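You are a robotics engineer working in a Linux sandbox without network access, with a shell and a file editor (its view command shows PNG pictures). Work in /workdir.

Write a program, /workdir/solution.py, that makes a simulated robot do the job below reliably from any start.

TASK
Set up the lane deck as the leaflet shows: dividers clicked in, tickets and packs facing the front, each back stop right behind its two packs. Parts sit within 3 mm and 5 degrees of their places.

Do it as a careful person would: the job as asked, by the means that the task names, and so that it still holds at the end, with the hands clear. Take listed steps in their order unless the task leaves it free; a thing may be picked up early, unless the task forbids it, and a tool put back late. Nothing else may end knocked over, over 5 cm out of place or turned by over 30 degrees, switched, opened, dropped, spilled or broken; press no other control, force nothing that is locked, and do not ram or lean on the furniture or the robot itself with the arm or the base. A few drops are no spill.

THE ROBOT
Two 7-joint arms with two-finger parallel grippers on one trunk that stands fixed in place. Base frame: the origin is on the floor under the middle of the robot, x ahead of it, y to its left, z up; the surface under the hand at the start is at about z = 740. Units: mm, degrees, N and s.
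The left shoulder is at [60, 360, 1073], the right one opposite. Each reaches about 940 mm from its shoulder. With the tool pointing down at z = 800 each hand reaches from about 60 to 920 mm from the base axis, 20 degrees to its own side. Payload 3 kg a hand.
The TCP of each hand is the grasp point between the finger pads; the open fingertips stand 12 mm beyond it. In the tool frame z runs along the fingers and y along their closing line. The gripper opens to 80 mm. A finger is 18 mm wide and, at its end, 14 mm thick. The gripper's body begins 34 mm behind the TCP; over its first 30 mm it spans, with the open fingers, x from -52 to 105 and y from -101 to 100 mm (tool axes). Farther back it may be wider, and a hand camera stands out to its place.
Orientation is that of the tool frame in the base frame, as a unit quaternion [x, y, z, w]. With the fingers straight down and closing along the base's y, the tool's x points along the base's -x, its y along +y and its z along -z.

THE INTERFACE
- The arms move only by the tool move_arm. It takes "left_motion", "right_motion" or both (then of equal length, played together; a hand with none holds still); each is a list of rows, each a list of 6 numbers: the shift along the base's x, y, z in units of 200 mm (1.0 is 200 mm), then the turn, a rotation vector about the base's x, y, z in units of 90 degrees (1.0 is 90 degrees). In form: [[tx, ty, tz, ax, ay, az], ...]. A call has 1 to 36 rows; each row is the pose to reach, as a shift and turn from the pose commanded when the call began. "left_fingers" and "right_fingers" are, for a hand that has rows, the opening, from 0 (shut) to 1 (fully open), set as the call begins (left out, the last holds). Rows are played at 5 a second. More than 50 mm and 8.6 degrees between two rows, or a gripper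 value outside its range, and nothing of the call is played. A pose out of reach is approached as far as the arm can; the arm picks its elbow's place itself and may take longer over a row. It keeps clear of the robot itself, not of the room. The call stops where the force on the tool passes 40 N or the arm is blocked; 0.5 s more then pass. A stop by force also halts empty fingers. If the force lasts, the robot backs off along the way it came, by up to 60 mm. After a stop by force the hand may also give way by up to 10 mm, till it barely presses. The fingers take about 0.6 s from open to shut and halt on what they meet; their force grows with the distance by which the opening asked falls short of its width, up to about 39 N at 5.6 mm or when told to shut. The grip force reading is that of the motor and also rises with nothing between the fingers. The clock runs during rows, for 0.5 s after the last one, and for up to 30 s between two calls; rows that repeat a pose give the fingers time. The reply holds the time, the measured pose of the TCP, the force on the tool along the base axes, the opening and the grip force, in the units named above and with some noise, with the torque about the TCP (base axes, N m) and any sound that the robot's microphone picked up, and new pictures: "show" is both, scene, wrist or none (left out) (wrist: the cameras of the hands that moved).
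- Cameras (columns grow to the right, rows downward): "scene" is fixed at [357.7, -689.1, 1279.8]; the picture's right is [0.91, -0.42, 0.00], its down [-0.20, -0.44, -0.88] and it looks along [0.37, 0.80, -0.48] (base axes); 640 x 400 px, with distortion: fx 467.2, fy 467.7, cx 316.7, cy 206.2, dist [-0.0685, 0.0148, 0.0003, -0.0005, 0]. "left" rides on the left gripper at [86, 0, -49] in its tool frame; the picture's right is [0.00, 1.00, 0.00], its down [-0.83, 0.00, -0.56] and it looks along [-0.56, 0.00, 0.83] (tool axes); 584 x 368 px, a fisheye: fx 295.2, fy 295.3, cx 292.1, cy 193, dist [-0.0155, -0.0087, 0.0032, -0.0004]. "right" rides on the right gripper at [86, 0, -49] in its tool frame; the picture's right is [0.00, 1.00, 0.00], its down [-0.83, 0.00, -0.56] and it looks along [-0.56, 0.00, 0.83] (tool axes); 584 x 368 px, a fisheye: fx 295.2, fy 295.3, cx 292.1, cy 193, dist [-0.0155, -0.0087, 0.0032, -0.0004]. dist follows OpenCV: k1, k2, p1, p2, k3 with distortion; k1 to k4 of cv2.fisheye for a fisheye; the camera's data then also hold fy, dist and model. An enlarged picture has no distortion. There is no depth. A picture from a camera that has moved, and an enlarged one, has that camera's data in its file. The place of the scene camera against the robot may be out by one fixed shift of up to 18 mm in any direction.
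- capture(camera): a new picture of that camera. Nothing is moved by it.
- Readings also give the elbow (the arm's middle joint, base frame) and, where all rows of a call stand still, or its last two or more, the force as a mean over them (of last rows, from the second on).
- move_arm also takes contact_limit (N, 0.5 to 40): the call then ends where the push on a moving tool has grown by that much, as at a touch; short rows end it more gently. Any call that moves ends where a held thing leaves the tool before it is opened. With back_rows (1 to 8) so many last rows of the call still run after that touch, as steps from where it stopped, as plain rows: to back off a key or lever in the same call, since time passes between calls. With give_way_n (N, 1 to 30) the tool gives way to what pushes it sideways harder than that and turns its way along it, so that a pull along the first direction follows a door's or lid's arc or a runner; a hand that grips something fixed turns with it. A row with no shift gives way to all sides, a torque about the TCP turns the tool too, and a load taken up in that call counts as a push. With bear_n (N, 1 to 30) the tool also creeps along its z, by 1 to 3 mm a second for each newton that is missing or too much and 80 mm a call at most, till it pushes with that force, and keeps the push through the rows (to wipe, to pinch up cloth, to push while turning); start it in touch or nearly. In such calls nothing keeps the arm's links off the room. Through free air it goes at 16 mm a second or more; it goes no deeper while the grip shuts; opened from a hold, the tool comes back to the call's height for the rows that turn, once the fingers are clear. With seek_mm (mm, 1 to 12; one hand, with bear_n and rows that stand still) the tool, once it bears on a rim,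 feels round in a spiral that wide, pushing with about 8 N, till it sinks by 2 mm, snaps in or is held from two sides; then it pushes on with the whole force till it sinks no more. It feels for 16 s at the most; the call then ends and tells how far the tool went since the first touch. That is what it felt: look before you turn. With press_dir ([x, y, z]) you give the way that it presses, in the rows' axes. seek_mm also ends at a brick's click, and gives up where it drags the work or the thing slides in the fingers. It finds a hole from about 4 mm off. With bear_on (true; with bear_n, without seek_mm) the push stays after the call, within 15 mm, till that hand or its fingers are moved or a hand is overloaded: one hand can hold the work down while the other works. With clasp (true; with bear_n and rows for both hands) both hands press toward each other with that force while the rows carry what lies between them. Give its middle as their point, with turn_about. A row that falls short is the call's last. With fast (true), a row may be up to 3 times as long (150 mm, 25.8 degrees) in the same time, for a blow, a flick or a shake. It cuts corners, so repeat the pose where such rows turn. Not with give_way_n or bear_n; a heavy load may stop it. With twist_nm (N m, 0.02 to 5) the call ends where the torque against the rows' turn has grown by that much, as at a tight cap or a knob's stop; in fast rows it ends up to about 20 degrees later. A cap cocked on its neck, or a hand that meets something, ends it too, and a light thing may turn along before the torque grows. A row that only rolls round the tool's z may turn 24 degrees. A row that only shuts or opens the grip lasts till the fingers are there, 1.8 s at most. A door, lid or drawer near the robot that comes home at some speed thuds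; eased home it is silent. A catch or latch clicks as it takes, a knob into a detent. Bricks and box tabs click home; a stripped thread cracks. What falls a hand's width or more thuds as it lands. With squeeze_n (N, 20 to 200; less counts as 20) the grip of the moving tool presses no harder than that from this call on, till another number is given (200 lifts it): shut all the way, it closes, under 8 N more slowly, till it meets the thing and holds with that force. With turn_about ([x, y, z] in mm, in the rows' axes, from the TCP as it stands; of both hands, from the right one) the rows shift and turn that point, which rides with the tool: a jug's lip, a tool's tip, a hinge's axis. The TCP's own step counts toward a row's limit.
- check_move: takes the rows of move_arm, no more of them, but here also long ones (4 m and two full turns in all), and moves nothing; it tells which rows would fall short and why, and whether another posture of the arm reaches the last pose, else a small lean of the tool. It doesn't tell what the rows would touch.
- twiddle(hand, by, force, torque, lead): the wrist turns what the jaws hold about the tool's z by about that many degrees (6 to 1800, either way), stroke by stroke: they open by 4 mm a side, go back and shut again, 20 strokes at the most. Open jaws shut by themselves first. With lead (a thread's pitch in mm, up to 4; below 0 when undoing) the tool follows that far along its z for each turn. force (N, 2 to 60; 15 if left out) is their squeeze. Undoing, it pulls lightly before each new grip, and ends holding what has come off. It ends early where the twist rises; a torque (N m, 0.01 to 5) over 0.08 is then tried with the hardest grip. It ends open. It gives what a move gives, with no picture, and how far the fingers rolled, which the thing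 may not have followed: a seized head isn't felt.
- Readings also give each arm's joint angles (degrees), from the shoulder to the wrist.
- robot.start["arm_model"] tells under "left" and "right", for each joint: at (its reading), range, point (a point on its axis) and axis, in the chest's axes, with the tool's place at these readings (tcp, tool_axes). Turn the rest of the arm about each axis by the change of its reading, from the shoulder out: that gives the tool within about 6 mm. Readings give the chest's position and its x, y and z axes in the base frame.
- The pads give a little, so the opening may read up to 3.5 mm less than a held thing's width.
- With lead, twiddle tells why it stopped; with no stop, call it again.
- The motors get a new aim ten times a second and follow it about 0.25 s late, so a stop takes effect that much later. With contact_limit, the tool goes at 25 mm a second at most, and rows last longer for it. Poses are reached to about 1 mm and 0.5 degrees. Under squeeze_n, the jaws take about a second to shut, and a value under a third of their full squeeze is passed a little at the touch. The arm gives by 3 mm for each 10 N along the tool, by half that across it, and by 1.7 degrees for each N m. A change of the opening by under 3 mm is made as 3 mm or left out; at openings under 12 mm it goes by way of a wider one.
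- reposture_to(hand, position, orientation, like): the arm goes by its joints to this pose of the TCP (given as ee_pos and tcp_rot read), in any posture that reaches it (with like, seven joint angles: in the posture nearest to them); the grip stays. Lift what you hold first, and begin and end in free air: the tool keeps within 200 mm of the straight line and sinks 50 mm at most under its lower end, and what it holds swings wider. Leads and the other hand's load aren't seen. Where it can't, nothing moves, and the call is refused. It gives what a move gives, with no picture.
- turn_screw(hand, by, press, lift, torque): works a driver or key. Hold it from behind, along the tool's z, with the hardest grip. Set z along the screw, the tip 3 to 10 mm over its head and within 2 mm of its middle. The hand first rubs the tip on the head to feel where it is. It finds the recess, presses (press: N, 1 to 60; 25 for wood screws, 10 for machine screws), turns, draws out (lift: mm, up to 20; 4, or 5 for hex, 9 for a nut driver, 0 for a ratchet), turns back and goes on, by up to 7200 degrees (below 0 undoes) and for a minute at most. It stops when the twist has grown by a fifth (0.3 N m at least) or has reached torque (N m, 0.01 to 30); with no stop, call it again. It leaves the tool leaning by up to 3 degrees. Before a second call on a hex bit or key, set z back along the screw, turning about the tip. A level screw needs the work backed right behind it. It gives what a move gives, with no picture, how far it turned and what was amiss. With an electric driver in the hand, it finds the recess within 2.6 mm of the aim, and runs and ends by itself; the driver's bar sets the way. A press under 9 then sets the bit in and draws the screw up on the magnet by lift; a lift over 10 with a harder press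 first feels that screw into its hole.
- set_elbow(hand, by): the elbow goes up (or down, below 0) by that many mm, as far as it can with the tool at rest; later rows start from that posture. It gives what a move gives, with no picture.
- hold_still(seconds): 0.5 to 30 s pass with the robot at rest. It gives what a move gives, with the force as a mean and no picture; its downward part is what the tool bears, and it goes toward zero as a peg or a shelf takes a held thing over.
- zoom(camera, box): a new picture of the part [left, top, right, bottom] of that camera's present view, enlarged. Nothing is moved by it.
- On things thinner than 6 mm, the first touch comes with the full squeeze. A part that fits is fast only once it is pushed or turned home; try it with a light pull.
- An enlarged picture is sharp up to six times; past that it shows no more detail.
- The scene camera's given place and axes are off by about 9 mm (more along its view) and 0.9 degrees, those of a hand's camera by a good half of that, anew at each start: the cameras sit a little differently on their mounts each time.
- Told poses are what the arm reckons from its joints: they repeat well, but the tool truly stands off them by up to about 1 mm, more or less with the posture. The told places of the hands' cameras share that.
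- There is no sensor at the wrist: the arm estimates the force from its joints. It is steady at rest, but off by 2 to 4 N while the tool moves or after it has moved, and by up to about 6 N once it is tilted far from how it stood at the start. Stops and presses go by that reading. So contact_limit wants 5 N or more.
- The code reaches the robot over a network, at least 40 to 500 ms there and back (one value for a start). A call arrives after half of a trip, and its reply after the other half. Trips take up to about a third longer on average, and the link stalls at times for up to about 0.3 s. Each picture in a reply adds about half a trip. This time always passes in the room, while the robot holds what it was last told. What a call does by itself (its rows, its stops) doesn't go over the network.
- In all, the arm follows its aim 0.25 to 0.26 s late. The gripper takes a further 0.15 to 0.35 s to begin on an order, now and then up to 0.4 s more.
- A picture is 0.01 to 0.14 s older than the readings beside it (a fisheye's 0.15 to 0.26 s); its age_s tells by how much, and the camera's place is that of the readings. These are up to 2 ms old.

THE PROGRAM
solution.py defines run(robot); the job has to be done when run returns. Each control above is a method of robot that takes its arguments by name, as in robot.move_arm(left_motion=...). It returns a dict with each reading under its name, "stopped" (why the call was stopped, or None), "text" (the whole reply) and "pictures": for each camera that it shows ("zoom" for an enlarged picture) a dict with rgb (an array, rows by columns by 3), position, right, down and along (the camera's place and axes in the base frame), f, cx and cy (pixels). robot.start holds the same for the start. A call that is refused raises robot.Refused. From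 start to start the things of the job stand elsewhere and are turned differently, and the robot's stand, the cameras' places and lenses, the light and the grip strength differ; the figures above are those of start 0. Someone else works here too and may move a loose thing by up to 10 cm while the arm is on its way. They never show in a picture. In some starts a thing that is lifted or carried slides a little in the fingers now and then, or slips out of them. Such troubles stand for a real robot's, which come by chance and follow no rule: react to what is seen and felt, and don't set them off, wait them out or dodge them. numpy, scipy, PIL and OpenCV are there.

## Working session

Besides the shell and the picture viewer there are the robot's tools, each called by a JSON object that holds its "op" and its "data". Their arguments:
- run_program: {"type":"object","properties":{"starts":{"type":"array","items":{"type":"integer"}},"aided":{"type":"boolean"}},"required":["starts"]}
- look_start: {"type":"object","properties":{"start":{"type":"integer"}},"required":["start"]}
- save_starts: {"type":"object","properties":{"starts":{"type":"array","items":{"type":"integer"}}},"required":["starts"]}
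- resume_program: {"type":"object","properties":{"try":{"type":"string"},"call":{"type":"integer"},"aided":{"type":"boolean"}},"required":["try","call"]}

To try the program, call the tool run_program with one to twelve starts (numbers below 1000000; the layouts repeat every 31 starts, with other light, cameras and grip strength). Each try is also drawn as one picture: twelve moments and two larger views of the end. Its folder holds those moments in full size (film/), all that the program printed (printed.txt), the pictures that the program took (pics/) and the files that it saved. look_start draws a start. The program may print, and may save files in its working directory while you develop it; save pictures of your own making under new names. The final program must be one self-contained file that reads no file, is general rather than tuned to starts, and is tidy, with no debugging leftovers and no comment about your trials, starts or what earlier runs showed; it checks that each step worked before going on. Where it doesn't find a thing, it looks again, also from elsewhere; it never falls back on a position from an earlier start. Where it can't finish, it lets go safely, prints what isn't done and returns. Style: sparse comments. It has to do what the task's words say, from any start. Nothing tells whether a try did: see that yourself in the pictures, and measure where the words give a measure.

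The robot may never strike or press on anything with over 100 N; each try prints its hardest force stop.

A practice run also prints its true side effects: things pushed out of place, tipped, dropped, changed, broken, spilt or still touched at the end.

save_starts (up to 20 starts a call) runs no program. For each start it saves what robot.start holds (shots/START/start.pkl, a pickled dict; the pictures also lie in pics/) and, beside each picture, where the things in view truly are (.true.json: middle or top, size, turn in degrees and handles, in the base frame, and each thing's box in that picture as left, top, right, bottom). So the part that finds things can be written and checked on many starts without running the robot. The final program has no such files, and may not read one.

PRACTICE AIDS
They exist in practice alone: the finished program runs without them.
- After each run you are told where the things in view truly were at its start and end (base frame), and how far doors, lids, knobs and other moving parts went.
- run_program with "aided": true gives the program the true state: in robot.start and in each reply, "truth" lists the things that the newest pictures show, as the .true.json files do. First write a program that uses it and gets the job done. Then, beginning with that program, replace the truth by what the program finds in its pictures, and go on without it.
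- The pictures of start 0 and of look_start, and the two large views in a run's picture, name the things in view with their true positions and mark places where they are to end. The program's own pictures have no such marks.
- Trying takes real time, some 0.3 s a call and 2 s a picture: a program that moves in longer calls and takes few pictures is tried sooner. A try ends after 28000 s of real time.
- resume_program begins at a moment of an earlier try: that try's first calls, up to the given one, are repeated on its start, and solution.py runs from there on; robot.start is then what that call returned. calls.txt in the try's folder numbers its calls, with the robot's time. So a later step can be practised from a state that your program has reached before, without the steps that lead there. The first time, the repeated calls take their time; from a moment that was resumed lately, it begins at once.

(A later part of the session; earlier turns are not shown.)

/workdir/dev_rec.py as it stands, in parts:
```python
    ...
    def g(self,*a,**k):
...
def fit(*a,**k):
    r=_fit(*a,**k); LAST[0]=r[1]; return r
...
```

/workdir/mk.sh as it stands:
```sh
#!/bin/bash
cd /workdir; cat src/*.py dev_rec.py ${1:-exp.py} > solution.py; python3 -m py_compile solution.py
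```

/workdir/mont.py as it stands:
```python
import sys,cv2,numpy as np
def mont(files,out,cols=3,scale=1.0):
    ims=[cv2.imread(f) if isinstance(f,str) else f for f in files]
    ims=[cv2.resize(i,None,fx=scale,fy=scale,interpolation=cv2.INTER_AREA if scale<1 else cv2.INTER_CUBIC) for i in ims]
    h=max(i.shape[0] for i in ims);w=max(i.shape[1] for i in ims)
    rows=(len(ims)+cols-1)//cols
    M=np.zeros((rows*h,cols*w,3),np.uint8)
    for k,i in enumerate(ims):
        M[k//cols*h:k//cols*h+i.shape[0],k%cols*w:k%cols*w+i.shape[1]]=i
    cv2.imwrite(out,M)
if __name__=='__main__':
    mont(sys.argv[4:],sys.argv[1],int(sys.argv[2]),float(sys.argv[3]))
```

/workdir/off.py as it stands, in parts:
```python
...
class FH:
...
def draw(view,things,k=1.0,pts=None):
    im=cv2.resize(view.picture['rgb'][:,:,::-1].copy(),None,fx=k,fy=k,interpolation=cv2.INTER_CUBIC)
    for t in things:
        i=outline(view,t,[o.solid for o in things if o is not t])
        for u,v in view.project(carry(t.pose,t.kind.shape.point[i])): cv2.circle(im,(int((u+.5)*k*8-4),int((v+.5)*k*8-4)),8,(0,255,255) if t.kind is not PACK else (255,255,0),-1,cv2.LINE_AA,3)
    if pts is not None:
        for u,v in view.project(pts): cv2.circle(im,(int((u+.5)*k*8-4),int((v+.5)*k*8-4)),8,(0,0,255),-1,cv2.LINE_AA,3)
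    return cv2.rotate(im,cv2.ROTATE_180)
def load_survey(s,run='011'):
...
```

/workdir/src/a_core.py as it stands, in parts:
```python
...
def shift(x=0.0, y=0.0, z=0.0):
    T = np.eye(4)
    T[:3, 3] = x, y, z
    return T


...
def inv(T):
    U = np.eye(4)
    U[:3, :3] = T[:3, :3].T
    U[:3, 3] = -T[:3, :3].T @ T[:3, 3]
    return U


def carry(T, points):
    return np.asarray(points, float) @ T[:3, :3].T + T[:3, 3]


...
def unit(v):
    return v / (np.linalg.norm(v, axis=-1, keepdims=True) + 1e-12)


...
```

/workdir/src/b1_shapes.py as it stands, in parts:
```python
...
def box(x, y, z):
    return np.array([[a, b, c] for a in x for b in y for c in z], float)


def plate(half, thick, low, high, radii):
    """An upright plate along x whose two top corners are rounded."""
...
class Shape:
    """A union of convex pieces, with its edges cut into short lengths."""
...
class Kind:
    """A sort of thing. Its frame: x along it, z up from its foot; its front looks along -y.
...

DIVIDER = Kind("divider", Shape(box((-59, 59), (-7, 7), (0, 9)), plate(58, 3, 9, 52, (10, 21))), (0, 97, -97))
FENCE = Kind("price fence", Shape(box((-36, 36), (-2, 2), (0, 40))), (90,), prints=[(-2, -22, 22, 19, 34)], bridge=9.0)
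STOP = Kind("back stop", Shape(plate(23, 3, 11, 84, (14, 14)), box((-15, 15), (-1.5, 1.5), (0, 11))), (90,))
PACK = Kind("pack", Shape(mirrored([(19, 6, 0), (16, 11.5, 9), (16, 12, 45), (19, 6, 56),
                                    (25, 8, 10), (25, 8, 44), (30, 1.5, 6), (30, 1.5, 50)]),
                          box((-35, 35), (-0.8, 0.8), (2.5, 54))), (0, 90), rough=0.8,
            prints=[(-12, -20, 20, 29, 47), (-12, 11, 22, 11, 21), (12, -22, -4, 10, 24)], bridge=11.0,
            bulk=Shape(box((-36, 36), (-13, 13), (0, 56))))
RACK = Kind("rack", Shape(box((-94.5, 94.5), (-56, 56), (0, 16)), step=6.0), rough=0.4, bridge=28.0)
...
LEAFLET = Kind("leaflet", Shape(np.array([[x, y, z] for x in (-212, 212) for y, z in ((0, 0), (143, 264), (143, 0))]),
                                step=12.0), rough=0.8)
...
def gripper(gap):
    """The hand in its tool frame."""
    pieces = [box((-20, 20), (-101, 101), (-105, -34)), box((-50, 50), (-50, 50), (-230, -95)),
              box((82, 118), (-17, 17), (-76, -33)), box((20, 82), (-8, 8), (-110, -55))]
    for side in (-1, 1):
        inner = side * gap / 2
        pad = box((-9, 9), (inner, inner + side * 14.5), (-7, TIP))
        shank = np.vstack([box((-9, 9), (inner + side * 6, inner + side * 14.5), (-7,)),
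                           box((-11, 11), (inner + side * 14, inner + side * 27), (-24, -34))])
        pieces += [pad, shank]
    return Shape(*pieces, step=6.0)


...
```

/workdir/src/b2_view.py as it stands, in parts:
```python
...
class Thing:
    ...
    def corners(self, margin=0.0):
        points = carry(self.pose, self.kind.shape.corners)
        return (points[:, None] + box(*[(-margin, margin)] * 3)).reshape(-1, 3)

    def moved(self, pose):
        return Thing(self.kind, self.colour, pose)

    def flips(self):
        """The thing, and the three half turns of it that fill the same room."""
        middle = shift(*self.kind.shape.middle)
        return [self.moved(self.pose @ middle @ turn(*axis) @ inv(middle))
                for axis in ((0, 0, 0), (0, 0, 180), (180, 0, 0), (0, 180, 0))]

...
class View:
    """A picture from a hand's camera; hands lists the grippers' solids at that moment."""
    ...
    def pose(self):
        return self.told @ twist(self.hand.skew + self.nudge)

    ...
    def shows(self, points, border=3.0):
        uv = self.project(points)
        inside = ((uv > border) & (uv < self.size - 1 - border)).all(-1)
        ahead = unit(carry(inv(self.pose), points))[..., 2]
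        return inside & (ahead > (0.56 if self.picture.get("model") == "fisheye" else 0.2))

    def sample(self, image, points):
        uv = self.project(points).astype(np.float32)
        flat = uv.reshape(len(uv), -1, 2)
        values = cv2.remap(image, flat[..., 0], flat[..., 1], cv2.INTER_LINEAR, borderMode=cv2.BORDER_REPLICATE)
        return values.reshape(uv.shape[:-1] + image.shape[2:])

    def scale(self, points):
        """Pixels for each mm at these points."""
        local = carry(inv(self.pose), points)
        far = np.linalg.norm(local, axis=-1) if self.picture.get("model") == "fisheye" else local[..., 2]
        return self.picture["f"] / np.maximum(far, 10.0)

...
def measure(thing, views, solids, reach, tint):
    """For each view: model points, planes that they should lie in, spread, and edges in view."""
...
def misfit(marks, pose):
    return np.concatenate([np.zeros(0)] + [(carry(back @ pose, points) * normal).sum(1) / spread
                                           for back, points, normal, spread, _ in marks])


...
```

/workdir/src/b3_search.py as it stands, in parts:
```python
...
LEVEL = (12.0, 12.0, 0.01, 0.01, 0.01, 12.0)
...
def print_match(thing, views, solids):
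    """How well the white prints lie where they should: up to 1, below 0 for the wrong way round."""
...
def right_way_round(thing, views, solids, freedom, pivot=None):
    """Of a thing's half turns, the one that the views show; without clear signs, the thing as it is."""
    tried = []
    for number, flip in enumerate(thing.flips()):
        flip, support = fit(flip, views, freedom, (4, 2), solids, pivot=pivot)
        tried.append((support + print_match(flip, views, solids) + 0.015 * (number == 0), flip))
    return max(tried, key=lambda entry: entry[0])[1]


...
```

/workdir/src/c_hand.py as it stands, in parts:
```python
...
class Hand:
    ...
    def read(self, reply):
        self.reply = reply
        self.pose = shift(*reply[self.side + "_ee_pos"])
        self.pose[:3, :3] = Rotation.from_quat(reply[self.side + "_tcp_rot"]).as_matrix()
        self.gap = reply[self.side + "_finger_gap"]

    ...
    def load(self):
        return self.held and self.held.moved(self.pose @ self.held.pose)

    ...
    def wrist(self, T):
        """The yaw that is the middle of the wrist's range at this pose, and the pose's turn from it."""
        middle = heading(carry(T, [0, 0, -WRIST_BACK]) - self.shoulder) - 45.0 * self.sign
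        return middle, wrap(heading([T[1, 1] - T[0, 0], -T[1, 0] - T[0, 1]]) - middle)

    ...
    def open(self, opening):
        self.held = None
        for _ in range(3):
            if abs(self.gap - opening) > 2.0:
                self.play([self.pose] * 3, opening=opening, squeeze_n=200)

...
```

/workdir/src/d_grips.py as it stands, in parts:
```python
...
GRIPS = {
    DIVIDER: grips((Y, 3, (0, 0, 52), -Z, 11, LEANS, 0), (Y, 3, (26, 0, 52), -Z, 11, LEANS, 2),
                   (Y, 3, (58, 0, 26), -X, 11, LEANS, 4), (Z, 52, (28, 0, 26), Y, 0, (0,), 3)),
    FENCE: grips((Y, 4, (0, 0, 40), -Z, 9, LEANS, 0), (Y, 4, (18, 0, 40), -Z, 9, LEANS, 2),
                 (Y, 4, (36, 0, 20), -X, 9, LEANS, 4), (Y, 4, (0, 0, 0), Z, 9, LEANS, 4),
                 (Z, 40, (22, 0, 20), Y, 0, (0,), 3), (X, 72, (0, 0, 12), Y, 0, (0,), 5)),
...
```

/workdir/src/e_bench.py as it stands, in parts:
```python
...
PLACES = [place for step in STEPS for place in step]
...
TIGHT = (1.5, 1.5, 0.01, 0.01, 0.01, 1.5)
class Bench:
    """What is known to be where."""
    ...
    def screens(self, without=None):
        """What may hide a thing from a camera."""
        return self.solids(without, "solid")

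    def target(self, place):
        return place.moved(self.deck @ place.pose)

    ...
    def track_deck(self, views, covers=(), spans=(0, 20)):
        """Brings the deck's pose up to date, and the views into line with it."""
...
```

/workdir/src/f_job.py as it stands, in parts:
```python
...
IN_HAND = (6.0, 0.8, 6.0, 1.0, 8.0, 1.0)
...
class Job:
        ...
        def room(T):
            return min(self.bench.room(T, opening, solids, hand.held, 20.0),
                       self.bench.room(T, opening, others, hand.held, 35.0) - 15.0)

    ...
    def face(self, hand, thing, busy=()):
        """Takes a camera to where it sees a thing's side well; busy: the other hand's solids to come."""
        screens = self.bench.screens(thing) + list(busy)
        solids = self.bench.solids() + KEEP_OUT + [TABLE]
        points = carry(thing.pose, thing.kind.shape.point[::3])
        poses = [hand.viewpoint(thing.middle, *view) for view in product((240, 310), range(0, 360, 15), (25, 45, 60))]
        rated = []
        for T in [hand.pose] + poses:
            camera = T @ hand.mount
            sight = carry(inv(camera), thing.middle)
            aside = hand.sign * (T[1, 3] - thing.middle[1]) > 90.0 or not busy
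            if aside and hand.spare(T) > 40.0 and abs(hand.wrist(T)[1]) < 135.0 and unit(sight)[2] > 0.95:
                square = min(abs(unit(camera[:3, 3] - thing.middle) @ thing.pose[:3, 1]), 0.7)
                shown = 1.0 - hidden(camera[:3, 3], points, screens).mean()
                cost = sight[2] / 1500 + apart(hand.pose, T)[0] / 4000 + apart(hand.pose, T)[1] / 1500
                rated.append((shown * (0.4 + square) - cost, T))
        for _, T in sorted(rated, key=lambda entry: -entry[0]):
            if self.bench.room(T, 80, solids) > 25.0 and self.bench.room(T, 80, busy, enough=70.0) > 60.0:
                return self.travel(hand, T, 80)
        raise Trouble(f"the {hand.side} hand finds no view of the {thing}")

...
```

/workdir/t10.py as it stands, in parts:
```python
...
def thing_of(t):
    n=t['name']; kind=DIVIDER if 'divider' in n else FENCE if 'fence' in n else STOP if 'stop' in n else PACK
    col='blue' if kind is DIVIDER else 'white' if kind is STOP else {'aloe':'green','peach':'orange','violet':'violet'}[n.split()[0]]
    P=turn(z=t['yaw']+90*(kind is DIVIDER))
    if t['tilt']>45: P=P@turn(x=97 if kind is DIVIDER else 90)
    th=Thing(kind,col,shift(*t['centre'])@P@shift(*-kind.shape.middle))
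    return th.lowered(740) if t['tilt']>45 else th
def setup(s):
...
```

```bash
cd /workdir && python3 - <<'E'
p='/workdir/src/f_job.py'; s=open(p).read()
s=s.replace("product((240, 310), range(0, 360, 15), (25, 45, 60))","product((240, 310, 370), range(0, 360, 15), (25, 45, 60))")
s=s.replace("self.bench.room(T, 80, busy, enough=70.0) > 60.0","self.bench.room(T, 80, busy, enough=50.0) > 45.0")
open(p,'w').write(s)
p='/workdir/src/b3_search.py'; s=open(p).read()
s=s.replace("tried.append((support + print_match(flip, views, solids) + 0.015 * (number == 0), flip))","tried.append((support + print_match(flip, views, solids) + 0.015 * (number == 0) + 0.3 * flip.upright, flip))")
open(p,'w').write(s)
E
cat > t11.py <<'E'
from t10 import *
job,m=setup(1); b=job.bench; L,R=job.hands
job.travel=lambda h,T,o=None: print(h.side,T[:3,3],'cam',(T@h.mount)[:3,3]-th.middle,h.wrist(T))
for place in PLACES[::2]:
    th=b.target(place); g=GRIPS[place.kind][0]
    for h in (L,R):
        t0=time.time()
        try: job.face(h.other,th.moved(shift(z=25)@th.pose),[(gripper(3),shift(z=z)@th.pose@g.pose) for z in (0,19,78)])
        except Trouble as e: print(e)
    print(place,round(time.time()-t0,2))
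E
python3 t11.py; ./mk.sh
```

```text
right [ 624.99 -325.97  988.61] cam [   0.59 -320.43  210.  ] (np.float64(39.3131112051368), np.float64(50.686888794863194))
left [622.94 117.15 986.68] cam [ -0.29 320.43 210.  ] (np.float64(-60.201101700876805), np.float64(-29.79889829912321))
divider 0.08
right [ 624.99 -165.97  988.61] cam [   0.59 -320.43  210.  ] (np.float64(55.404010123180214), np.float64(34.59598987681977))
left [622.94 277.15 986.68] cam [ -0.29 320.43 210.  ] (np.float64(-44.28343666941664), np.float64(-45.71656333058337))
divider 0.07
right [ 436.42 -184.85  952.61] cam [-189.48 -190.19  180.  ] (np.float64(64.58254695252437), np.float64(-19.582546952524353))
left [363.95  45.66 980.68] cam [-277.64  159.97  210.  ] (np.float64(-95.02579199067569), np.float64(65.02579199067566))
violet price fence 0.07
right [436.42 -24.85 952.61] cam [-189.48 -190.19  180.  ] (np.float64(85.93800427391707), np.float64(-40.93800427391707))
left [363.95 205.66 980.68] cam [-277.64  159.97  210.  ] (np.float64(-70.85731812788832), np.float64(40.85731812788828))
green price fence 0.07
right [ 386.26  -95.85 1000.61] cam [-277.2  -160.73  210.  ] (np.float64(86.40682452594635), np.float64(-56.40682452594635))
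left [457.65 134.92 968.68] cam [-190.01  189.67  180.  ] (np.float64(-70.81977268752992), np.float64(25.819772687529905))
orange pack 0.08
right [ 414.26 -175.85 1000.61] cam [-277.2  -160.73  210.  ] (np.float64(71.69539012579455), np.float64(-41.695390125794546))
left [485.65  54.92 968.68] cam [-190.01  189.67  180.  ] (np.float64(-78.72081824984583), np.float64(33.72081824984582))
violet pack 0.08
right [ 414.26  -15.85 1000.61] cam [-277.2  -160.73  210.  ] (np.float64(92.2567234296717), np.float64(-62.256723429671695))
left [485.65 214.92 968.68] cam [-190.01  189.67  180.  ] (np.float64(-57.70149399912192), np.float64(12.701493999121908))
green pack 0.08
right [ 432.26  -95.85 1004.61] cam [-277.2  -160.73  210.  ] (np.float64(81.64815720895191), np.float64(-51.648157208951915))
left [ 431.95  125.66 1002.68] cam [-277.64  159.97  210.  ] (np.float64(-77.8100740186455), np.float64(47.81007401864548))
back stop 0.07
```

{"op": "run_program", "data": {"starts": [32], "aided": true}}

```text
start 32: the program ran to its end; ended at 467 s after 242 calls; force stops 0; side effects: none; picture: runs/014_start32/film.png
truly, at the start (base frame, mm): aloe price fence middle [778.0, 299.0, 766.0], turned -59.0 degrees; back stop middle [800.0, 184.0, 788.0], turned -59.0 degrees; aloe mini wipes pack middle [539.0, -185.0, 768.0], turned -138.0 degrees; aloe mini wipes pack middle [730.0, -336.0, 768.0], turned -60.0 degrees; peach price fence middle [812.0, 319.0, 766.0], turned -59.0 degrees; back stop middle [834.0, 204.0, 788.0], turned -59.0 degrees; peach mini wipes pack middle [693.0, -184.0, 768.0], turned -99.0 degrees; peach mini wipes pack middle [503.0, -335.0, 768.0], turned -59.0 degrees; violet price fence middle [744.0, 278.0, 766.0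], turned -59.0 degrees; back stop middle [869.0, 225.0, 788.0], turned -59.0 degrees; violet mini wipes pack middle [747.0, -178.0, 768.0], turned 91.0 degrees; violet mini wipes pack middle [617.0, -325.0, 768.0], turned -91.0 degrees; lane divider middle [610.0, 207.0, 766.0], turned -74.0 degrees; lane divider middle [618.0, 270.0, 766.0], turned -88.0 degrees; lane divider middle [581.0, 312.0, 766.0], turned -91.0 degrees; lane divider middle [612.0, 370.0, 766.0], turned -93.0 degrees
truly, at the end (base frame, mm): aloe price fence middle [556.0, 90.0, 778.0], turned -90.0 degrees; back stop middle [798.0, 183.0, 788.0], turned -60.0 degrees; aloe mini wipes pack middle [539.0, -185.0, 768.0], turned -138.0 degrees; aloe mini wipes pack middle [730.0, -336.0, 768.0], turned -60.0 degrees; peach price fence middle [555.0, 10.0, 778.0], turned -90.0 degrees; back stop middle [832.0, 203.0, 788.0], turned -60.0 degrees; peach mini wipes pack middle [693.0, -184.0, 768.0], turned -99.0 degrees; peach mini wipes pack middle [503.0, -335.0, 768.0], turned -59.0 degrees; violet price fence middle [556.0, -70.0, 778.0], turned -90.0 degrees; back stop middle [867.0, 223.0, 788.0], turned -60.0 degrees; violet mini wipes pack middle [747.0, -178.0, 768.0], turned 91.0 degrees; violet mini wipes pack middle [617.0, -325.0, 768.0], turned -91.0 degrees; lane divider middle [624.0, -30.0, 784.0], turned -90.0 degrees; lane divider middle [624.0, 130.0, 784.0], turned -90.0 degrees; lane divider middle [624.0, 50.0, 784.0], turned -90.0 degrees; lane divider middle [624.0, -110.0, 784.0], turned -90.0 degrees
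] t=418
  take_stock views[75, 76, 77, 78, 79] [ 315.  -523.6] [ 695.  -143.6] t=438
      confirm orange price fence views[76, 77, 78, 79] False [0. 0. 0. 0. 0. 0.] 0.3
    <back stop [799.9 183.5 788. ] h-61 u1.00>
    <back stop [834.6 204.1 788. ] h-62 u1.00>
    <back stop [869.4 222.2 788. ] h-57 u1.00>
    <violet pack [ 617.9 -325.5  768. ] h-93 u1.00>
    <violet pack [ 746.7 -178.   768. ] h89 u1.00>
    <orange pack [ 694.5 -185.8  768. ] h-100 u1.00>
    <green pack [ 540.9 -184.   768. ] h-135 u1.00>
    <green pack [ 732.6 -336.9  768. ] h-56 u1.00>
    <orange pack [ 502.4 -333.   768. ] h-58 u1.00>
    rack <rack [801.3 258.6 748. ] h-59 u1.00> missing ['orange price fence'] seated 6
  survey t=438
      deck [-0.7 -1.7  0.2] 0.66 [0.3, 0.1, 0.8, 0.2, 0.2, 0.1]
    take_stock views[80, 81, 82, 83, 84, 85] (360, -600) (1010, 620) True t=466
        confirm orange pack views[80, 82, 83, 84, 85] False [0. 0. 0. 0. 0. 0.] 0.49
        confirm violet price fence views[80, 81, 82, 83, 84, 85] False [0. 0. 0. 0. 0. 0.] 0.41
        confirm green price fence views[80, 81, 82, 83, 84, 85] False [0. 0. 0. 0. 0. 0.] 0.47
      <back stop [797.9 181.1 788. ] h-61 u1.00>
      <back stop [833.2 201.7 788. ] h-64 u1.00>
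      <back stop [867.8 219.5 788. ] h-58 u1.00>
      <violet pack [ 619.6 -324.6  768. ] h-93 u1.00>
      <violet pack [ 745.7 -179.5  768. ] h89 u1.00>
      <green pack [ 539.9 -184.9  768. ] h-132 u1.00>
      <green pack [ 730.4 -337.8  768. ] h-60 u1.00>
      <orange pack [ 505.2 -333.5  768. ] h-60 u1.00>
      <orange pack [ 693.5 -188.7  768. ] h-99 u1.00>
      rack <rack [799.4 258.  748. ] h-60 u1.00> missing ['violet price fence', 'orange price fence', 'green price fence'] seated 4
Traceback (most recent call last):
  File "solution.py", line 1737, in run
    try: (globals().get('dev') or _run)(robot)
         ~~~~~~~~~~~~~~~~~~~~~~~~~~~~~~^^^^^^^
  File "solution.py", line 1662, in run
    job.work()
    ~~~~~~~~^^
  File "solution.py", line 1641, in work
    self.advance(self.open_places())
    ~~~~~~~~~~~~^^^^^^^^^^^^^^^^^^^^
  File "solution.py", line 1607, in advance
    thing, place = self.choose(places)
                   ~~~~~~~~~~~^^^^^^^^
  File "solution.py", line 1619, in choose
    raise Trouble(f"the {places[0]} is not to be found", bench.deck[:3, 3])
                                                         ^^^^^
NameError: name 'bench' is not defined. Did you mean: 'self.bench'?

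real 574 sim 466.5 looks 86
```

```bash
cd /workdir && wc -l src/*.py && sed -n '/^pick/,$p' runs/014_start32/printed.txt | cut -c1-170 | head -130
```

```text
  120 src/a_core.py
  160 src/b1_shapes.py
  304 src/b2_view.py
  144 src/b3_search.py
  141 src/c_hand.py
   81 src/d_grips.py
  165 src/e_bench.py
  552 src/f_job.py
 1667 total
pick <divider [612.2 368.5 766. ] h-3 u1.00> <divider [   0. -120.   16.] h0 u1.00> t=74
      confirm divider views[16] True [ 1.5 -1.4  0.  -0.  -0.   0.5] 0.68
  grasp left <divider [613.6 367.  766. ] h-2 u1.00> grip(w3 at[ 0.  0. 41.] in[ 0.  0. -1.]) t=88
      confirm divider views[17] True [-1.6  2.  -0.  -0.   0.  -0.5] 0.98
insert left <divider [   0. -120.   16.] h0 u1.00> t=104
      deck [0.4 0.3 0. ] 0.99 [0.4, 0.2]
      inspect views[18, 19] [ 0.4 -1.2  0.8 -0.3 -0.5 -0.3] 0.46
      deck [ 0.   0.4 -0. ] 1.0 [0.2, 0.2]
      inspect views[20, 21] [-0.3  0.5  0.   0.2 -0.   0.1] 0.77
  ~ left stopped in row 9 (left hand): the force on the tool changed by as much  short 3.7 F [-0.5, 0.5, 1.9] gap 3.1
  ~ left   short 2.9 F [-1.7, 1.5, 6.6] gap 3.1
  ~ left   short 4.8 F [-3.6, 2.9, 14.9] gap 3.1
  ~ left  snap short 6.4 F [-9.8, 9.7, 26.1] gap 3.1
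  ~ left   short 1.3 F [-10.4, 11.1, 25.7] gap 3.1
  click True
~ left   short 13.0 F [-1.0, -0.6, -0.1] gap 15.1
    deck [-0.  -0.4 -0. ] 0.99 [0.3, 0.2]
    confirm divider views[22, 23] True [ 0.4 -0.8 -0.5 -1.  -0.1  0.2] 0.75
  CHECK divider 1.1 -0.6 0.9 0.9 seated
pick <divider [609.9 205.7 766. ] h16 u1.00> <divider [  0. -40.  16.] h0 u1.00> t=134
      confirm divider views[24] True [ 0.3 -0.5  0.  -0.   0.  -0.5] 0.63
  grasp left <divider [610.3 205.4 766. ] h15 u1.00> grip(w3 at[ 0.  0. 41.] in[ 0.  0. -1.]) t=139
      confirm divider views[25] True [-0.   1.5 -0.  -0.   0.   0.3] 0.96
insert left <divider [  0. -40.  16.] h0 u1.00> t=156
      deck [-0.2  0.2 -0. ] 0.99 [0.3, 0.2]
      inspect views[26, 27] [ 0.1 -1.   1.2 -0.3 -0.2 -0.2] 0.44
      deck [ 0.2 -0.   0. ] 1.0 [0.3, 0.2]
      inspect views[28, 29] [ 0.1  0.   0.   0.1 -0.1  0. ] 0.81
  ~ left stopped in row 9 (left hand): the force on the tool changed by as much  short 3.7 F [1.2, 0.1, 1.6] gap 3.1
  ~ left   short 2.8 F [-0.1, 1.2, 6.6] gap 3.1
  ~ left   short 4.7 F [-2.8, 2.5, 16.1] gap 3.1
  ~ left  snap short 6.2 F [-10.7, 6.4, 28.0] gap 3.1
  ~ left   short 1.4 F [-10.6, 7.8, 25.5] gap 3.1
  click True
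~ left   short 11.7 F [0.3, -0.6, 0.7] gap 15.1
    deck [-0. -0. -0.] 1.0 [0.4, 0.2]
    confirm divider views[30, 31] True [ 1.5  0.5 -0.7  0.2 -1.1 -0.3] 0.75
  CHECK divider 1.3 0.2 0.5 0.7 seated
pick <divider [581.  310.4 766. ] h-1 u1.00> <divider [ 0. 40. 16.] h0 u1.00> t=183
      confirm divider views[32] True [ 0.3 -1.2  0.  -0.  -0.   0.3] 0.74
  grasp left <divider [581.3 309.2 766. ] h-1 u1.00> grip(w3 at[ 0.  0. 41.] in[ 0.  0. -1.]) t=188
      confirm divider views[33] True [-0.2  1.8 -0.  -0.   0.  -0.3] 0.93
insert left <divider [ 0. 40. 16.] h0 u1.00> t=204
      deck [-0.1 -0.4  0. ] 0.99 [0.5, 0.2]
      inspect views[34, 35] [-0.1 -1.1  0.5 -0.2 -0.1 -0.2] 0.49
      deck [0.1 0.3 0. ] 1.0 [0.2, 0.2]
      inspect views[36, 37] [-0.2  0.7  0.2  0.4  0.2  0.3] 0.77
  ~ left stopped in row 9 (left hand): the force on the tool changed by as much  short 3.4 F [0.9, -0.2, 1.2] gap 3.1
  ~ left   short 3.0 F [0.0, 0.1, 6.6] gap 3.1
  ~ left  snap short 3.8 F [-2.8, 0.7, 13.8] gap 3.1
  ~ left   short 1.3 F [2.4, -1.2, 10.8] gap 3.1
  click True
~ left   short 5.6 F [-0.8, 0.5, -0.4] gap 15.1
    deck [-0.2  0.   0. ] 0.99 [0.3, 0.3]
    confirm divider views[38, 39] True [ 0.4 -1.6 -0.3 -0.8  0.1  0.3] 0.68
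  CHECK divider 1.2 -0.8 0.8 1.1 seated
pick <divider [618.3 268.4 766. ] h2 u1.00> <divider [  0. 120.  16.] h0 u1.00> t=231
      confirm divider views[40] True [-0.   2.2 -0.   0.  -0.  -0.5] 0.62
  grasp left <divider [618.2 270.6 766. ] h2 u1.00> grip(w3 at[ 0.  0. 41.] in[ 0.  0. -1.]) t=235
      confirm divider views[41] True [-0.  -1.9 -0.  -0.   0.   0.4] 0.9
insert left <divider [  0. 120.  16.] h0 u1.00> t=251
      deck [-0.  -0.1 -0.1] 0.99 [0.2, 0.2]
      inspect views[42, 43] [-0.5 -1.   0.8 -0.2 -0.4 -0.1] 0.48
      deck [0.4 0.1 0.1] 0.98 [0.2, 0.2]
      inspect views[44, 45] [ 0.2  0.1  0.1 -0.1 -0.1  0.1] 0.77
  ~ left stopped in row 9 (left hand): the force on the tool changed by as much  short 3.5 F [0.0, 0.4, 0.2] gap 3.1
  ~ left   short 2.9 F [-1.2, 0.9, 6.1] gap 3.1
  ~ left   short 4.8 F [-2.7, 2.0, 16.4] gap 3.1
  ~ left  snap short 6.4 F [-8.1, 4.5, 30.7] gap 3.1
  ~ left   short 1.3 F [-7.0, 4.8, 28.8] gap 3.1
  click True
~ left   short 12.7 F [0.7, 0.4, 0.5] gap 15.1
    deck [-0.2  0.1 -0.1] 1.0 [0.3, 0.2]
    confirm divider views[46, 47] True [ 0.8  0.  -0.8 -0.   0.  -0.4] 0.73
  CHECK divider 1.5 0.1 0.5 0.6 seated
pick <violet price fence [743.8 277.4 766. ] h-59 u1.00> <violet price fence [-68. -80.  10.] h-90 u1.00> t=277
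      confirm violet price fence views[48] True [-1.  -0.4 -0.   0.  -0.   0.1] 0.95
  grasp left <violet price fence [743. 278. 766.] h-59 u1.00> grip(w4 at[ 0.  0. 31.] in[ 0.  0. -1.]) t=281
      confirm violet price fence views[49] True [ 0.6  0.2  0.  -0.  -0.  -0.1] 0.96
insert left <violet price fence [-68. -80.  10.] h-90 u1.00> t=297
      deck [-0.1  0.2  0.1] 0.87 [0.2, 0.1]
      inspect views[50, 51] [ 0.1  0.1  0.3 -0.1  0.  -0.3] 0.92
      deck [ 0.3 -0.1 -0.1] 0.87 [0.1, 0.1]
      inspect views[52, 53] [-0.   0.1  0.7  0.1  0.4  0. ] 0.86
    deck [-0.2  0.3  0.1] 0.87 [0.4, 0.2]
    confirm violet price fence views[54, 55] True [-0.1 -0.3 -1.  -0.3 -0.1  0.4] 0.9
  CHECK violet price fence -0.1 -0.5 0.4 0.4 seated
pick <orange price fence [812.3 318.3 766. ] h-59 u1.00> <orange price fence [-68.   0.  10.] h-90 u1.00> t=322
      confirm orange price fence views[56] True [-0.9 -0.6 -0.   0.   0.  -0.7] 0.89
  grasp left <orange price fence [811.3 318.7 766. ] h-60 u1.00> grip(w4 at[ 0.  0. 31.] in[ 0.  0. -1.]) t=327
      confirm orange price fence views[57] True [ 0.2 -0.   0.  -0.   0.  -0. ] 0.82
insert left <orange price fence [-68.   0.  10.] h-90 u1.00> t=344
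      deck [ 0.2 -0.3 -0.1] 0.88 [0.1, 0.2]
      inspect views[58, 59] [ 0.1  0.   0.3 -0.2 -0.1 -0.5] 0.71
      deck [0.4 0.2 0.1] 0.94 [0.3, 0.1]
      inspect views[60, 61] [-0.9  0.7  0.1  0.8  0.5  0.5] 0.73
      deck [-0.2 -0.1  0. ] 0.98 [0.2, 0.1]
      inspect views[62, 63] [ 0.1  0.7 -0.2  0.6 -0.   0.2] 0.77
  ~ left stopped in row 9 (left hand): the force on the tool changed by as much  short 1.9 F [1.7, -0.2, 1.9] gap 3.9
    deck [-0.1 -0.3 -0.1] 0.92 [0.3, 0.2]
    confirm orange price fence views[64, 65] True [ 0.5 -1.  -0.5 -0.5 -0.1 -0.4] 0.94
  CHECK orange price fence -0.5 -0.3 0.4 0.5 seated
pick <green price fence [778.2 297.6 766. ] h-59 u1.00> <green price fence [-68.  80.  10.] h-90 u1.00> t=369
      confirm green price fence views[66] True [-0.8 -0.5 -0.   0.   0.  -0.6] 0.94
  grasp left <green price fence [777.3 298.1 766. ] h-60 u1.00> grip(w4 at[ 0.  0. 31.] in[ 0.  0. -1.]) t=374
      confirm green price fence views[67] True [-0.2 -0.4 -0.  -0.   0.  -0.3] 0.87
insert left <green price fence [-68.  80.  10.] h-90 u1.00> t=390
      deck [-0.   0.3  0.1] 0.92 [0.2, 0.1]
      inspect views[68, 69] [-0.1  0.1  0.6 -0.1  0.8 -0.5] 0.89
      deck [ 0.4  0.1 -0.1] 0.97 [0.0, 0.0]
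      inspect views[70, 71] [-0.3  0.3  0.4  0.2 -0.2  0.3] 0.78
  ~ left stopped in row 9 (left hand): the force on the tool changed by as much  short 2.5 F [0.2, -0.7, 0.0] gap 3.9
    deck [-0.5 -0.1 -0.1] 1.0 [0.2, 0.2]
    confirm green price fence views[72, 73] True [ 0.6 -0.5 -1.2 -0.9 -0.3  0. ] 0.92
  CHECK green price fence -0.2 -0.8 0.3 1.0 seated
pick <orange pack [ 505.  -333.6  768. ] h-60 u-1.00> <orange pack [-46.   0.  28.] h-90 u1.00> t=413
      confirm orange pack views[74] False [0. 0. 0. 0. 0. 0.] 0.47
the orange pack is not where it was
search [ 505.  -333.6  768. ] t=418
  take_stock views[75, 76, 77, 78, 79] [ 315.  -523.6] [ 695.  -143.6] t=438
      confirm orange price fence views[76, 77, 78, 79] False [0. 0. 0. 0. 0. 0.] 0.3
    <back stop [799.9 183.5 788. ] h-61 u1.00>
    <back stop [834.6 204.1 788. ] h-62 u1.00>
    <back stop [869.4 222.2 788. ] h-57 u1.00>
    <violet pack [ 617.9 -325.5  768. ] h-93 u1.00>
    <violet pack [ 746.7 -178.   768. ] h89 u1.00>
    <orange pack [ 694.5 -185.8  768. ] h-100 u1.00>
    <green pack [ 540.9 -184.   768. ] h-135 u1.00>
    <green pack [ 732.6 -336.9  768. ] h-56 u1.00>
    <orange pack [ 502.4 -333.   768. ] h-58 u1.00>
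```

```bash
cd /workdir && cat >> off.py <<'E'
KINDS={k.name:k for k in (DIVIDER,FENCE,STOP,PACK,RACK,LEAFLET)}
def des(x):
    if not x: return None
    t=Thing(KINDS[x[0]],x[1],x[2].copy()); t.place=None if x[3] is None else PLACES[x[3]]; t.clicked=x[4]; return t
class Run:
    def __init__(s,name):
        s.R=pickle.load(open(glob.glob(f'/workdir/runs/{name}*/rec.pkl')[0],'rb'))
    def view(s,n):
        r=s.R[n]; pic=dict(r['pic']); pic['rgb']=cv2.imdecode(pic['rgb'],1)
        k=0 if r['side']=='left' else 1
        v=View(pic,FH(s.R[-1]['state']['skew'][k]),[(gripper(round(g)),p) for p,g in r['poses']]); v.tool=r['poses'][0][0]; v.n=n; return v
    def bench(s,n):
        st=s.R[n]['state']; b=Bench(); b.deck=st['deck']; b.rack=des(st['rack']); b.leaflet=des(st['leaflet']); b.things=[des(t) for t in st['things']]; return b
    def loads(s,n):
        r=s.R[n]; k=0 if r['side']=='left' else 1; out=[]
        for i,h in enumerate(r['state']['held']):
            if h: t=des(h); P=r['poses'][0 if i==k else 1][0]; t=t.moved(P@t.pose); t.tool=P; out.append(t)
        return out
    def show(s,ns,out='v/a.png',cols=3,k=1.0,over=True):
        ims=[]
        for n in ns:
            v=s.view(n); b=s.bench(n)
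            im=draw(v,(b.things+s.loads(n)) if over else [],k*584/max(v.size)); cv2.putText(im,f"{n} {s.R[n]['side'][0]} {s.R[n]['tag'][-30:]}",(3,15),0,.5,(0,0,255),2); ims.append(im)
        mont(ims,out,cols)
E
cat > t9.py <<'E'
from off import *
r=Run('014')
ims=[]
for a,c in ((18,19),(20,21)):
    V=[r.view(a),r.view(c)]; b=r.bench(a); L=r.loads(a)[0]
    b.track_deck(V,[L.solid])
    t,sp=fit(L,V,IN_HAND,(9,6,3,1.5),b.screens(),pivot=L.tool); print(sp)
    for v in V:
        m=measure(t,[v],b.screens(),1.5,t.tint); print(len(m[0][1]),m[0][4],np.round(np.percentile(np.abs(misfit(m,t.pose)),[25,50,75,90]),1))
        ims.append(draw(v,[t],1.5))
mont(ims,'v/a.png',2)
E
python3 t9.py
```

```text
0.8192821326045225
42 45 [0.1 0.2 0.4 0.7]
68 68 [0.2 0.9 3.  4.6]
0.7690958193304082
40 45 [0.1 0.3 0.8 1.6]
68 72 [0.5 1.2 3.5 4.5]
```

View /workdir/v/a.png

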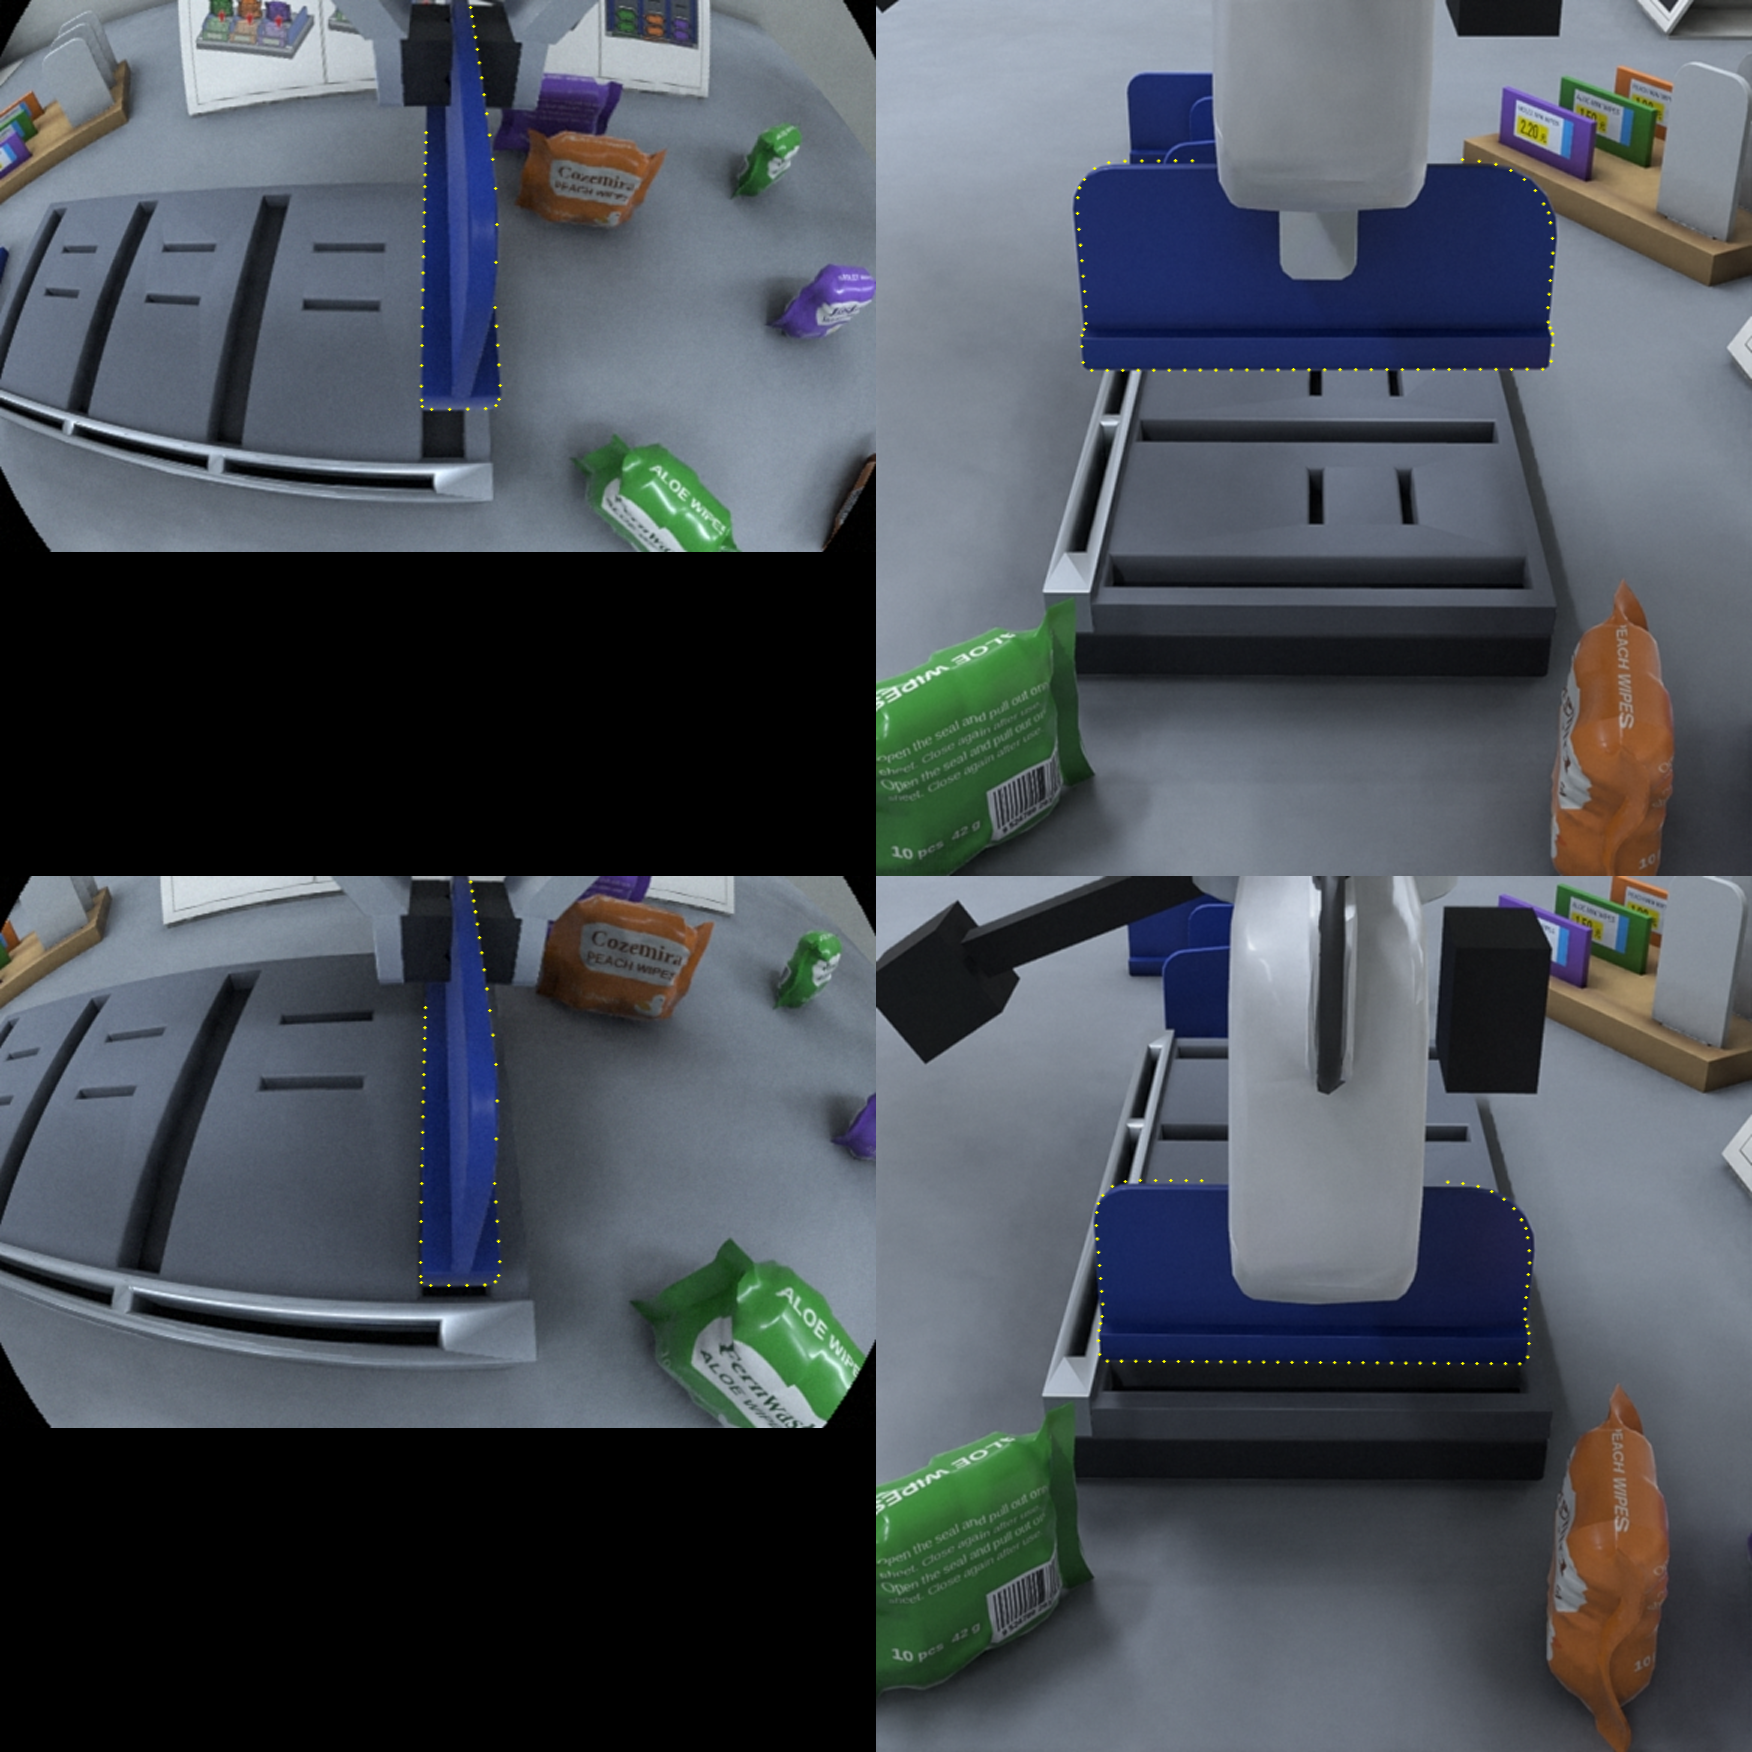

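```bash
cd /workdir && cat > t9.py <<'E'
from off import *
r=Run('014')
sets=[]
for a in (18,20,26,28,34,36,42,44):
    V=[r.view(a),r.view(a+1)]; b=r.bench(a); L=r.loads(a)[0]
    b.track_deck(V,[L.solid]); sets.append((V,b,L))
def score(p):
    k=Kind('divider',Shape(box((-p[0],p[0]),(-p[1],p[1]),(0,p[2])),plate(p[3],3,p[2],p[4],(p[5],p[6]))))
    return np.mean([fit(Thing(k,'blue',L.pose),V,IN_HAND,(3,1.5),b.screens(),pivot=L.tool)[1] for V,b,L in sets])
p=[59,7,9,58,52,10,21]; best=score(p)
for it in range(2):
  for i,d in enumerate((.4,.3,.7,.4,.5,2,2)):
    for sg in (-1,1):
        while True:
            q=list(p); q[i]+=sg*d; s=score(q)
            if s>best+.002: p,best=q,s
            else: break
  print(p,best)
E
python3 t9.py
cat > t12.py <<'E'
from off import *
ims=[]
for s in (33,34,47,51):
    deck,V,truth=load_survey(s)
    from t10 import thing_of
    T=[thing_of(t) for t in truth]
    for t in T:
        if t.kind is PACK:
            sol=[o.solid for o in T if o is not t]
            views=[v for v in V if v.shows(t.corners()).mean()>.5]
            out=[]
            for f in t.flips():
                g,sp=fit(f,views,LEVEL,(4,2),sol); out.append(f'{sp:.2f}{print_match(g,views,sol):+.2f}')
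            print(s,t.colour,*out)
E
python3 t12.py
```

```text
[58.6, 7, 9.7, 58.8, 51.0, 10, 19] 0.9326351191849965
[58.6, 7, 9.7, 58.8, 51.0, 10, 19] 0.9326351191849965
33 green 0.46-1.58 0.46-3.48 0.43-1.90 0.43-2.72
33 green 0.52-2.52 0.52-7.67 0.54-5.85 0.54-4.88
33 orange 0.61+0.25 0.61-2.43 0.62-1.57 0.62-2.44
33 orange 0.54-3.44 0.54-4.04 0.53-2.09 0.53-4.07
33 violet 0.64-0.40 0.64-11.49 0.64-10.94 0.64-10.14
33 violet 0.60-0.26 0.60-2.02 0.58-1.70 0.58-1.33
34 green 0.62+0.24 0.62-4.49 0.61-2.28 0.61-4.50
34 green 0.66-0.47 0.66-5.46 0.67-4.69 0.67-4.17
34 orange 0.52+0.02 0.52-5.19 0.52-4.35 0.52-4.27
34 orange 0.61-0.01 0.61-2.49 0.62-3.12 0.62-3.43
34 violet 0.64-0.15 0.64-5.23 0.63-4.35 0.63-4.33
34 violet 0.55-0.28 0.55-3.38 0.56-3.41 0.56-2.75
47 green 0.46-0.99 0.46-3.12 0.40-2.86 0.40-2.49
47 green 0.60-1.22 0.60-5.97 0.61-5.58 0.61-3.88
47 orange 0.55-1.54 0.55-8.59 0.54-6.97 0.54-6.67
47 orange 0.64+0.39 0.64-4.11 0.62-2.57 0.62-4.12
47 violet 0.61-0.52 0.61-8.64 0.61-8.03 0.61-7.35
47 violet 0.61-0.16 0.61-3.29 0.62-3.24 0.62-2.85
51 green 0.52-1.15 0.52-5.32 0.53-2.60 0.53-4.63
51 green 0.73-0.47 0.73-9.35 0.73-7.69 0.73-7.64
51 orange 0.57-0.05 0.57-5.63 0.58-4.05 0.58-4.54
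51 orange 0.63-0.41 0.63-2.99 0.64-1.61 0.64-2.80
51 violet 0.65+1.43 0.65-6.10 0.66-3.95 0.66-6.12
51 violet 0.68-1.54 0.68-5.77 0.66-5.07 0.66-4.71
```

```bash
cd /workdir && sed -i 's/Shape(box((-59, 59), (-7, 7), (0, 9)), plate(58, 3, 9, 52, (10, 21))), (0, 97, -97))/Shape(box((-58.7, 58.7), (-7, 7), (0, 9.5)), plate(58.7, 3, 9.5, 51, (10, 20))), (0, 97, -97))/' src/b1_shapes.py && python3 - <<'E'
p='/workdir/src/b1_shapes.py'; s=open(p).read()
s=s.replace("box((82, 118), (-17, 17), (-76, -33)), box((20, 82), (-8, 8), (-110, -55))]","box((82, 118), (-17, 17), (-76, -33)), box((20, 82), (-8, 8), (-110, -55)),\n              box((-54, -20), (-17, 17), (-95, -42))]")
open(p,'w').write(s)
E
cat > t12.py <<'E'
from off import *
from t10 import thing_of,truth
r=Run('014'); T=[thing_of(t) for t in truth(1)]
P=[t for t in T if t.kind is PACK]
V=[r.view(n) for n in list(range(10,16))+list(range(74,86))]
ims=[];rows=[]
for t in P:
    sol=[o.solid for o in T if o is not t]
    for side in (-1,1):
        c=[v for v in V if v.shows(t.corners()).all() and side*unit(carry(inv(t.pose),v.pose[:3,3])-[0,0,28])[1]>0.25]
        c=sorted(c,key=lambda v:-abs(unit(carry(inv(t.pose),v.pose[:3,3])-[0,0,28])[1])*v.scale(t.middle))[:2]
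        for v in c:
            g,sp=fit(t,[v],TIGHT,(3,2),sol)
            x,z=np.meshgrid(np.arange(-40,40,.4),np.arange(64,-6,-.4))
            im=np.uint8(np.clip(v.sample(v.rgb,carry(g.pose,np.stack([x,0*x+side*11.5,z],-1)))*1.2,0,255))[:,:,::-1].copy()
            for k in (-20,0,20): cv2.line(im,(int((k+40)/.4),0),(int((k+40)/.4),6),(0,0,255))
            for k in range(0,60,10): cv2.line(im,(0,int((64-k)/.4)),(6,int((64-k)/.4)),(0,0,255))
            cv2.putText(im,f"{v.n} {side} e{abs(unit(carry(inv(t.pose),v.pose[:3,3])-[0,0,28])[1]):.2f} s{sp:.2f}",(10,170),0,.45,(0,0,255),1); ims.append(im)
mont(ims,'v/a.png',7)
E
python3 t12.py
```

```text
(no output)
```

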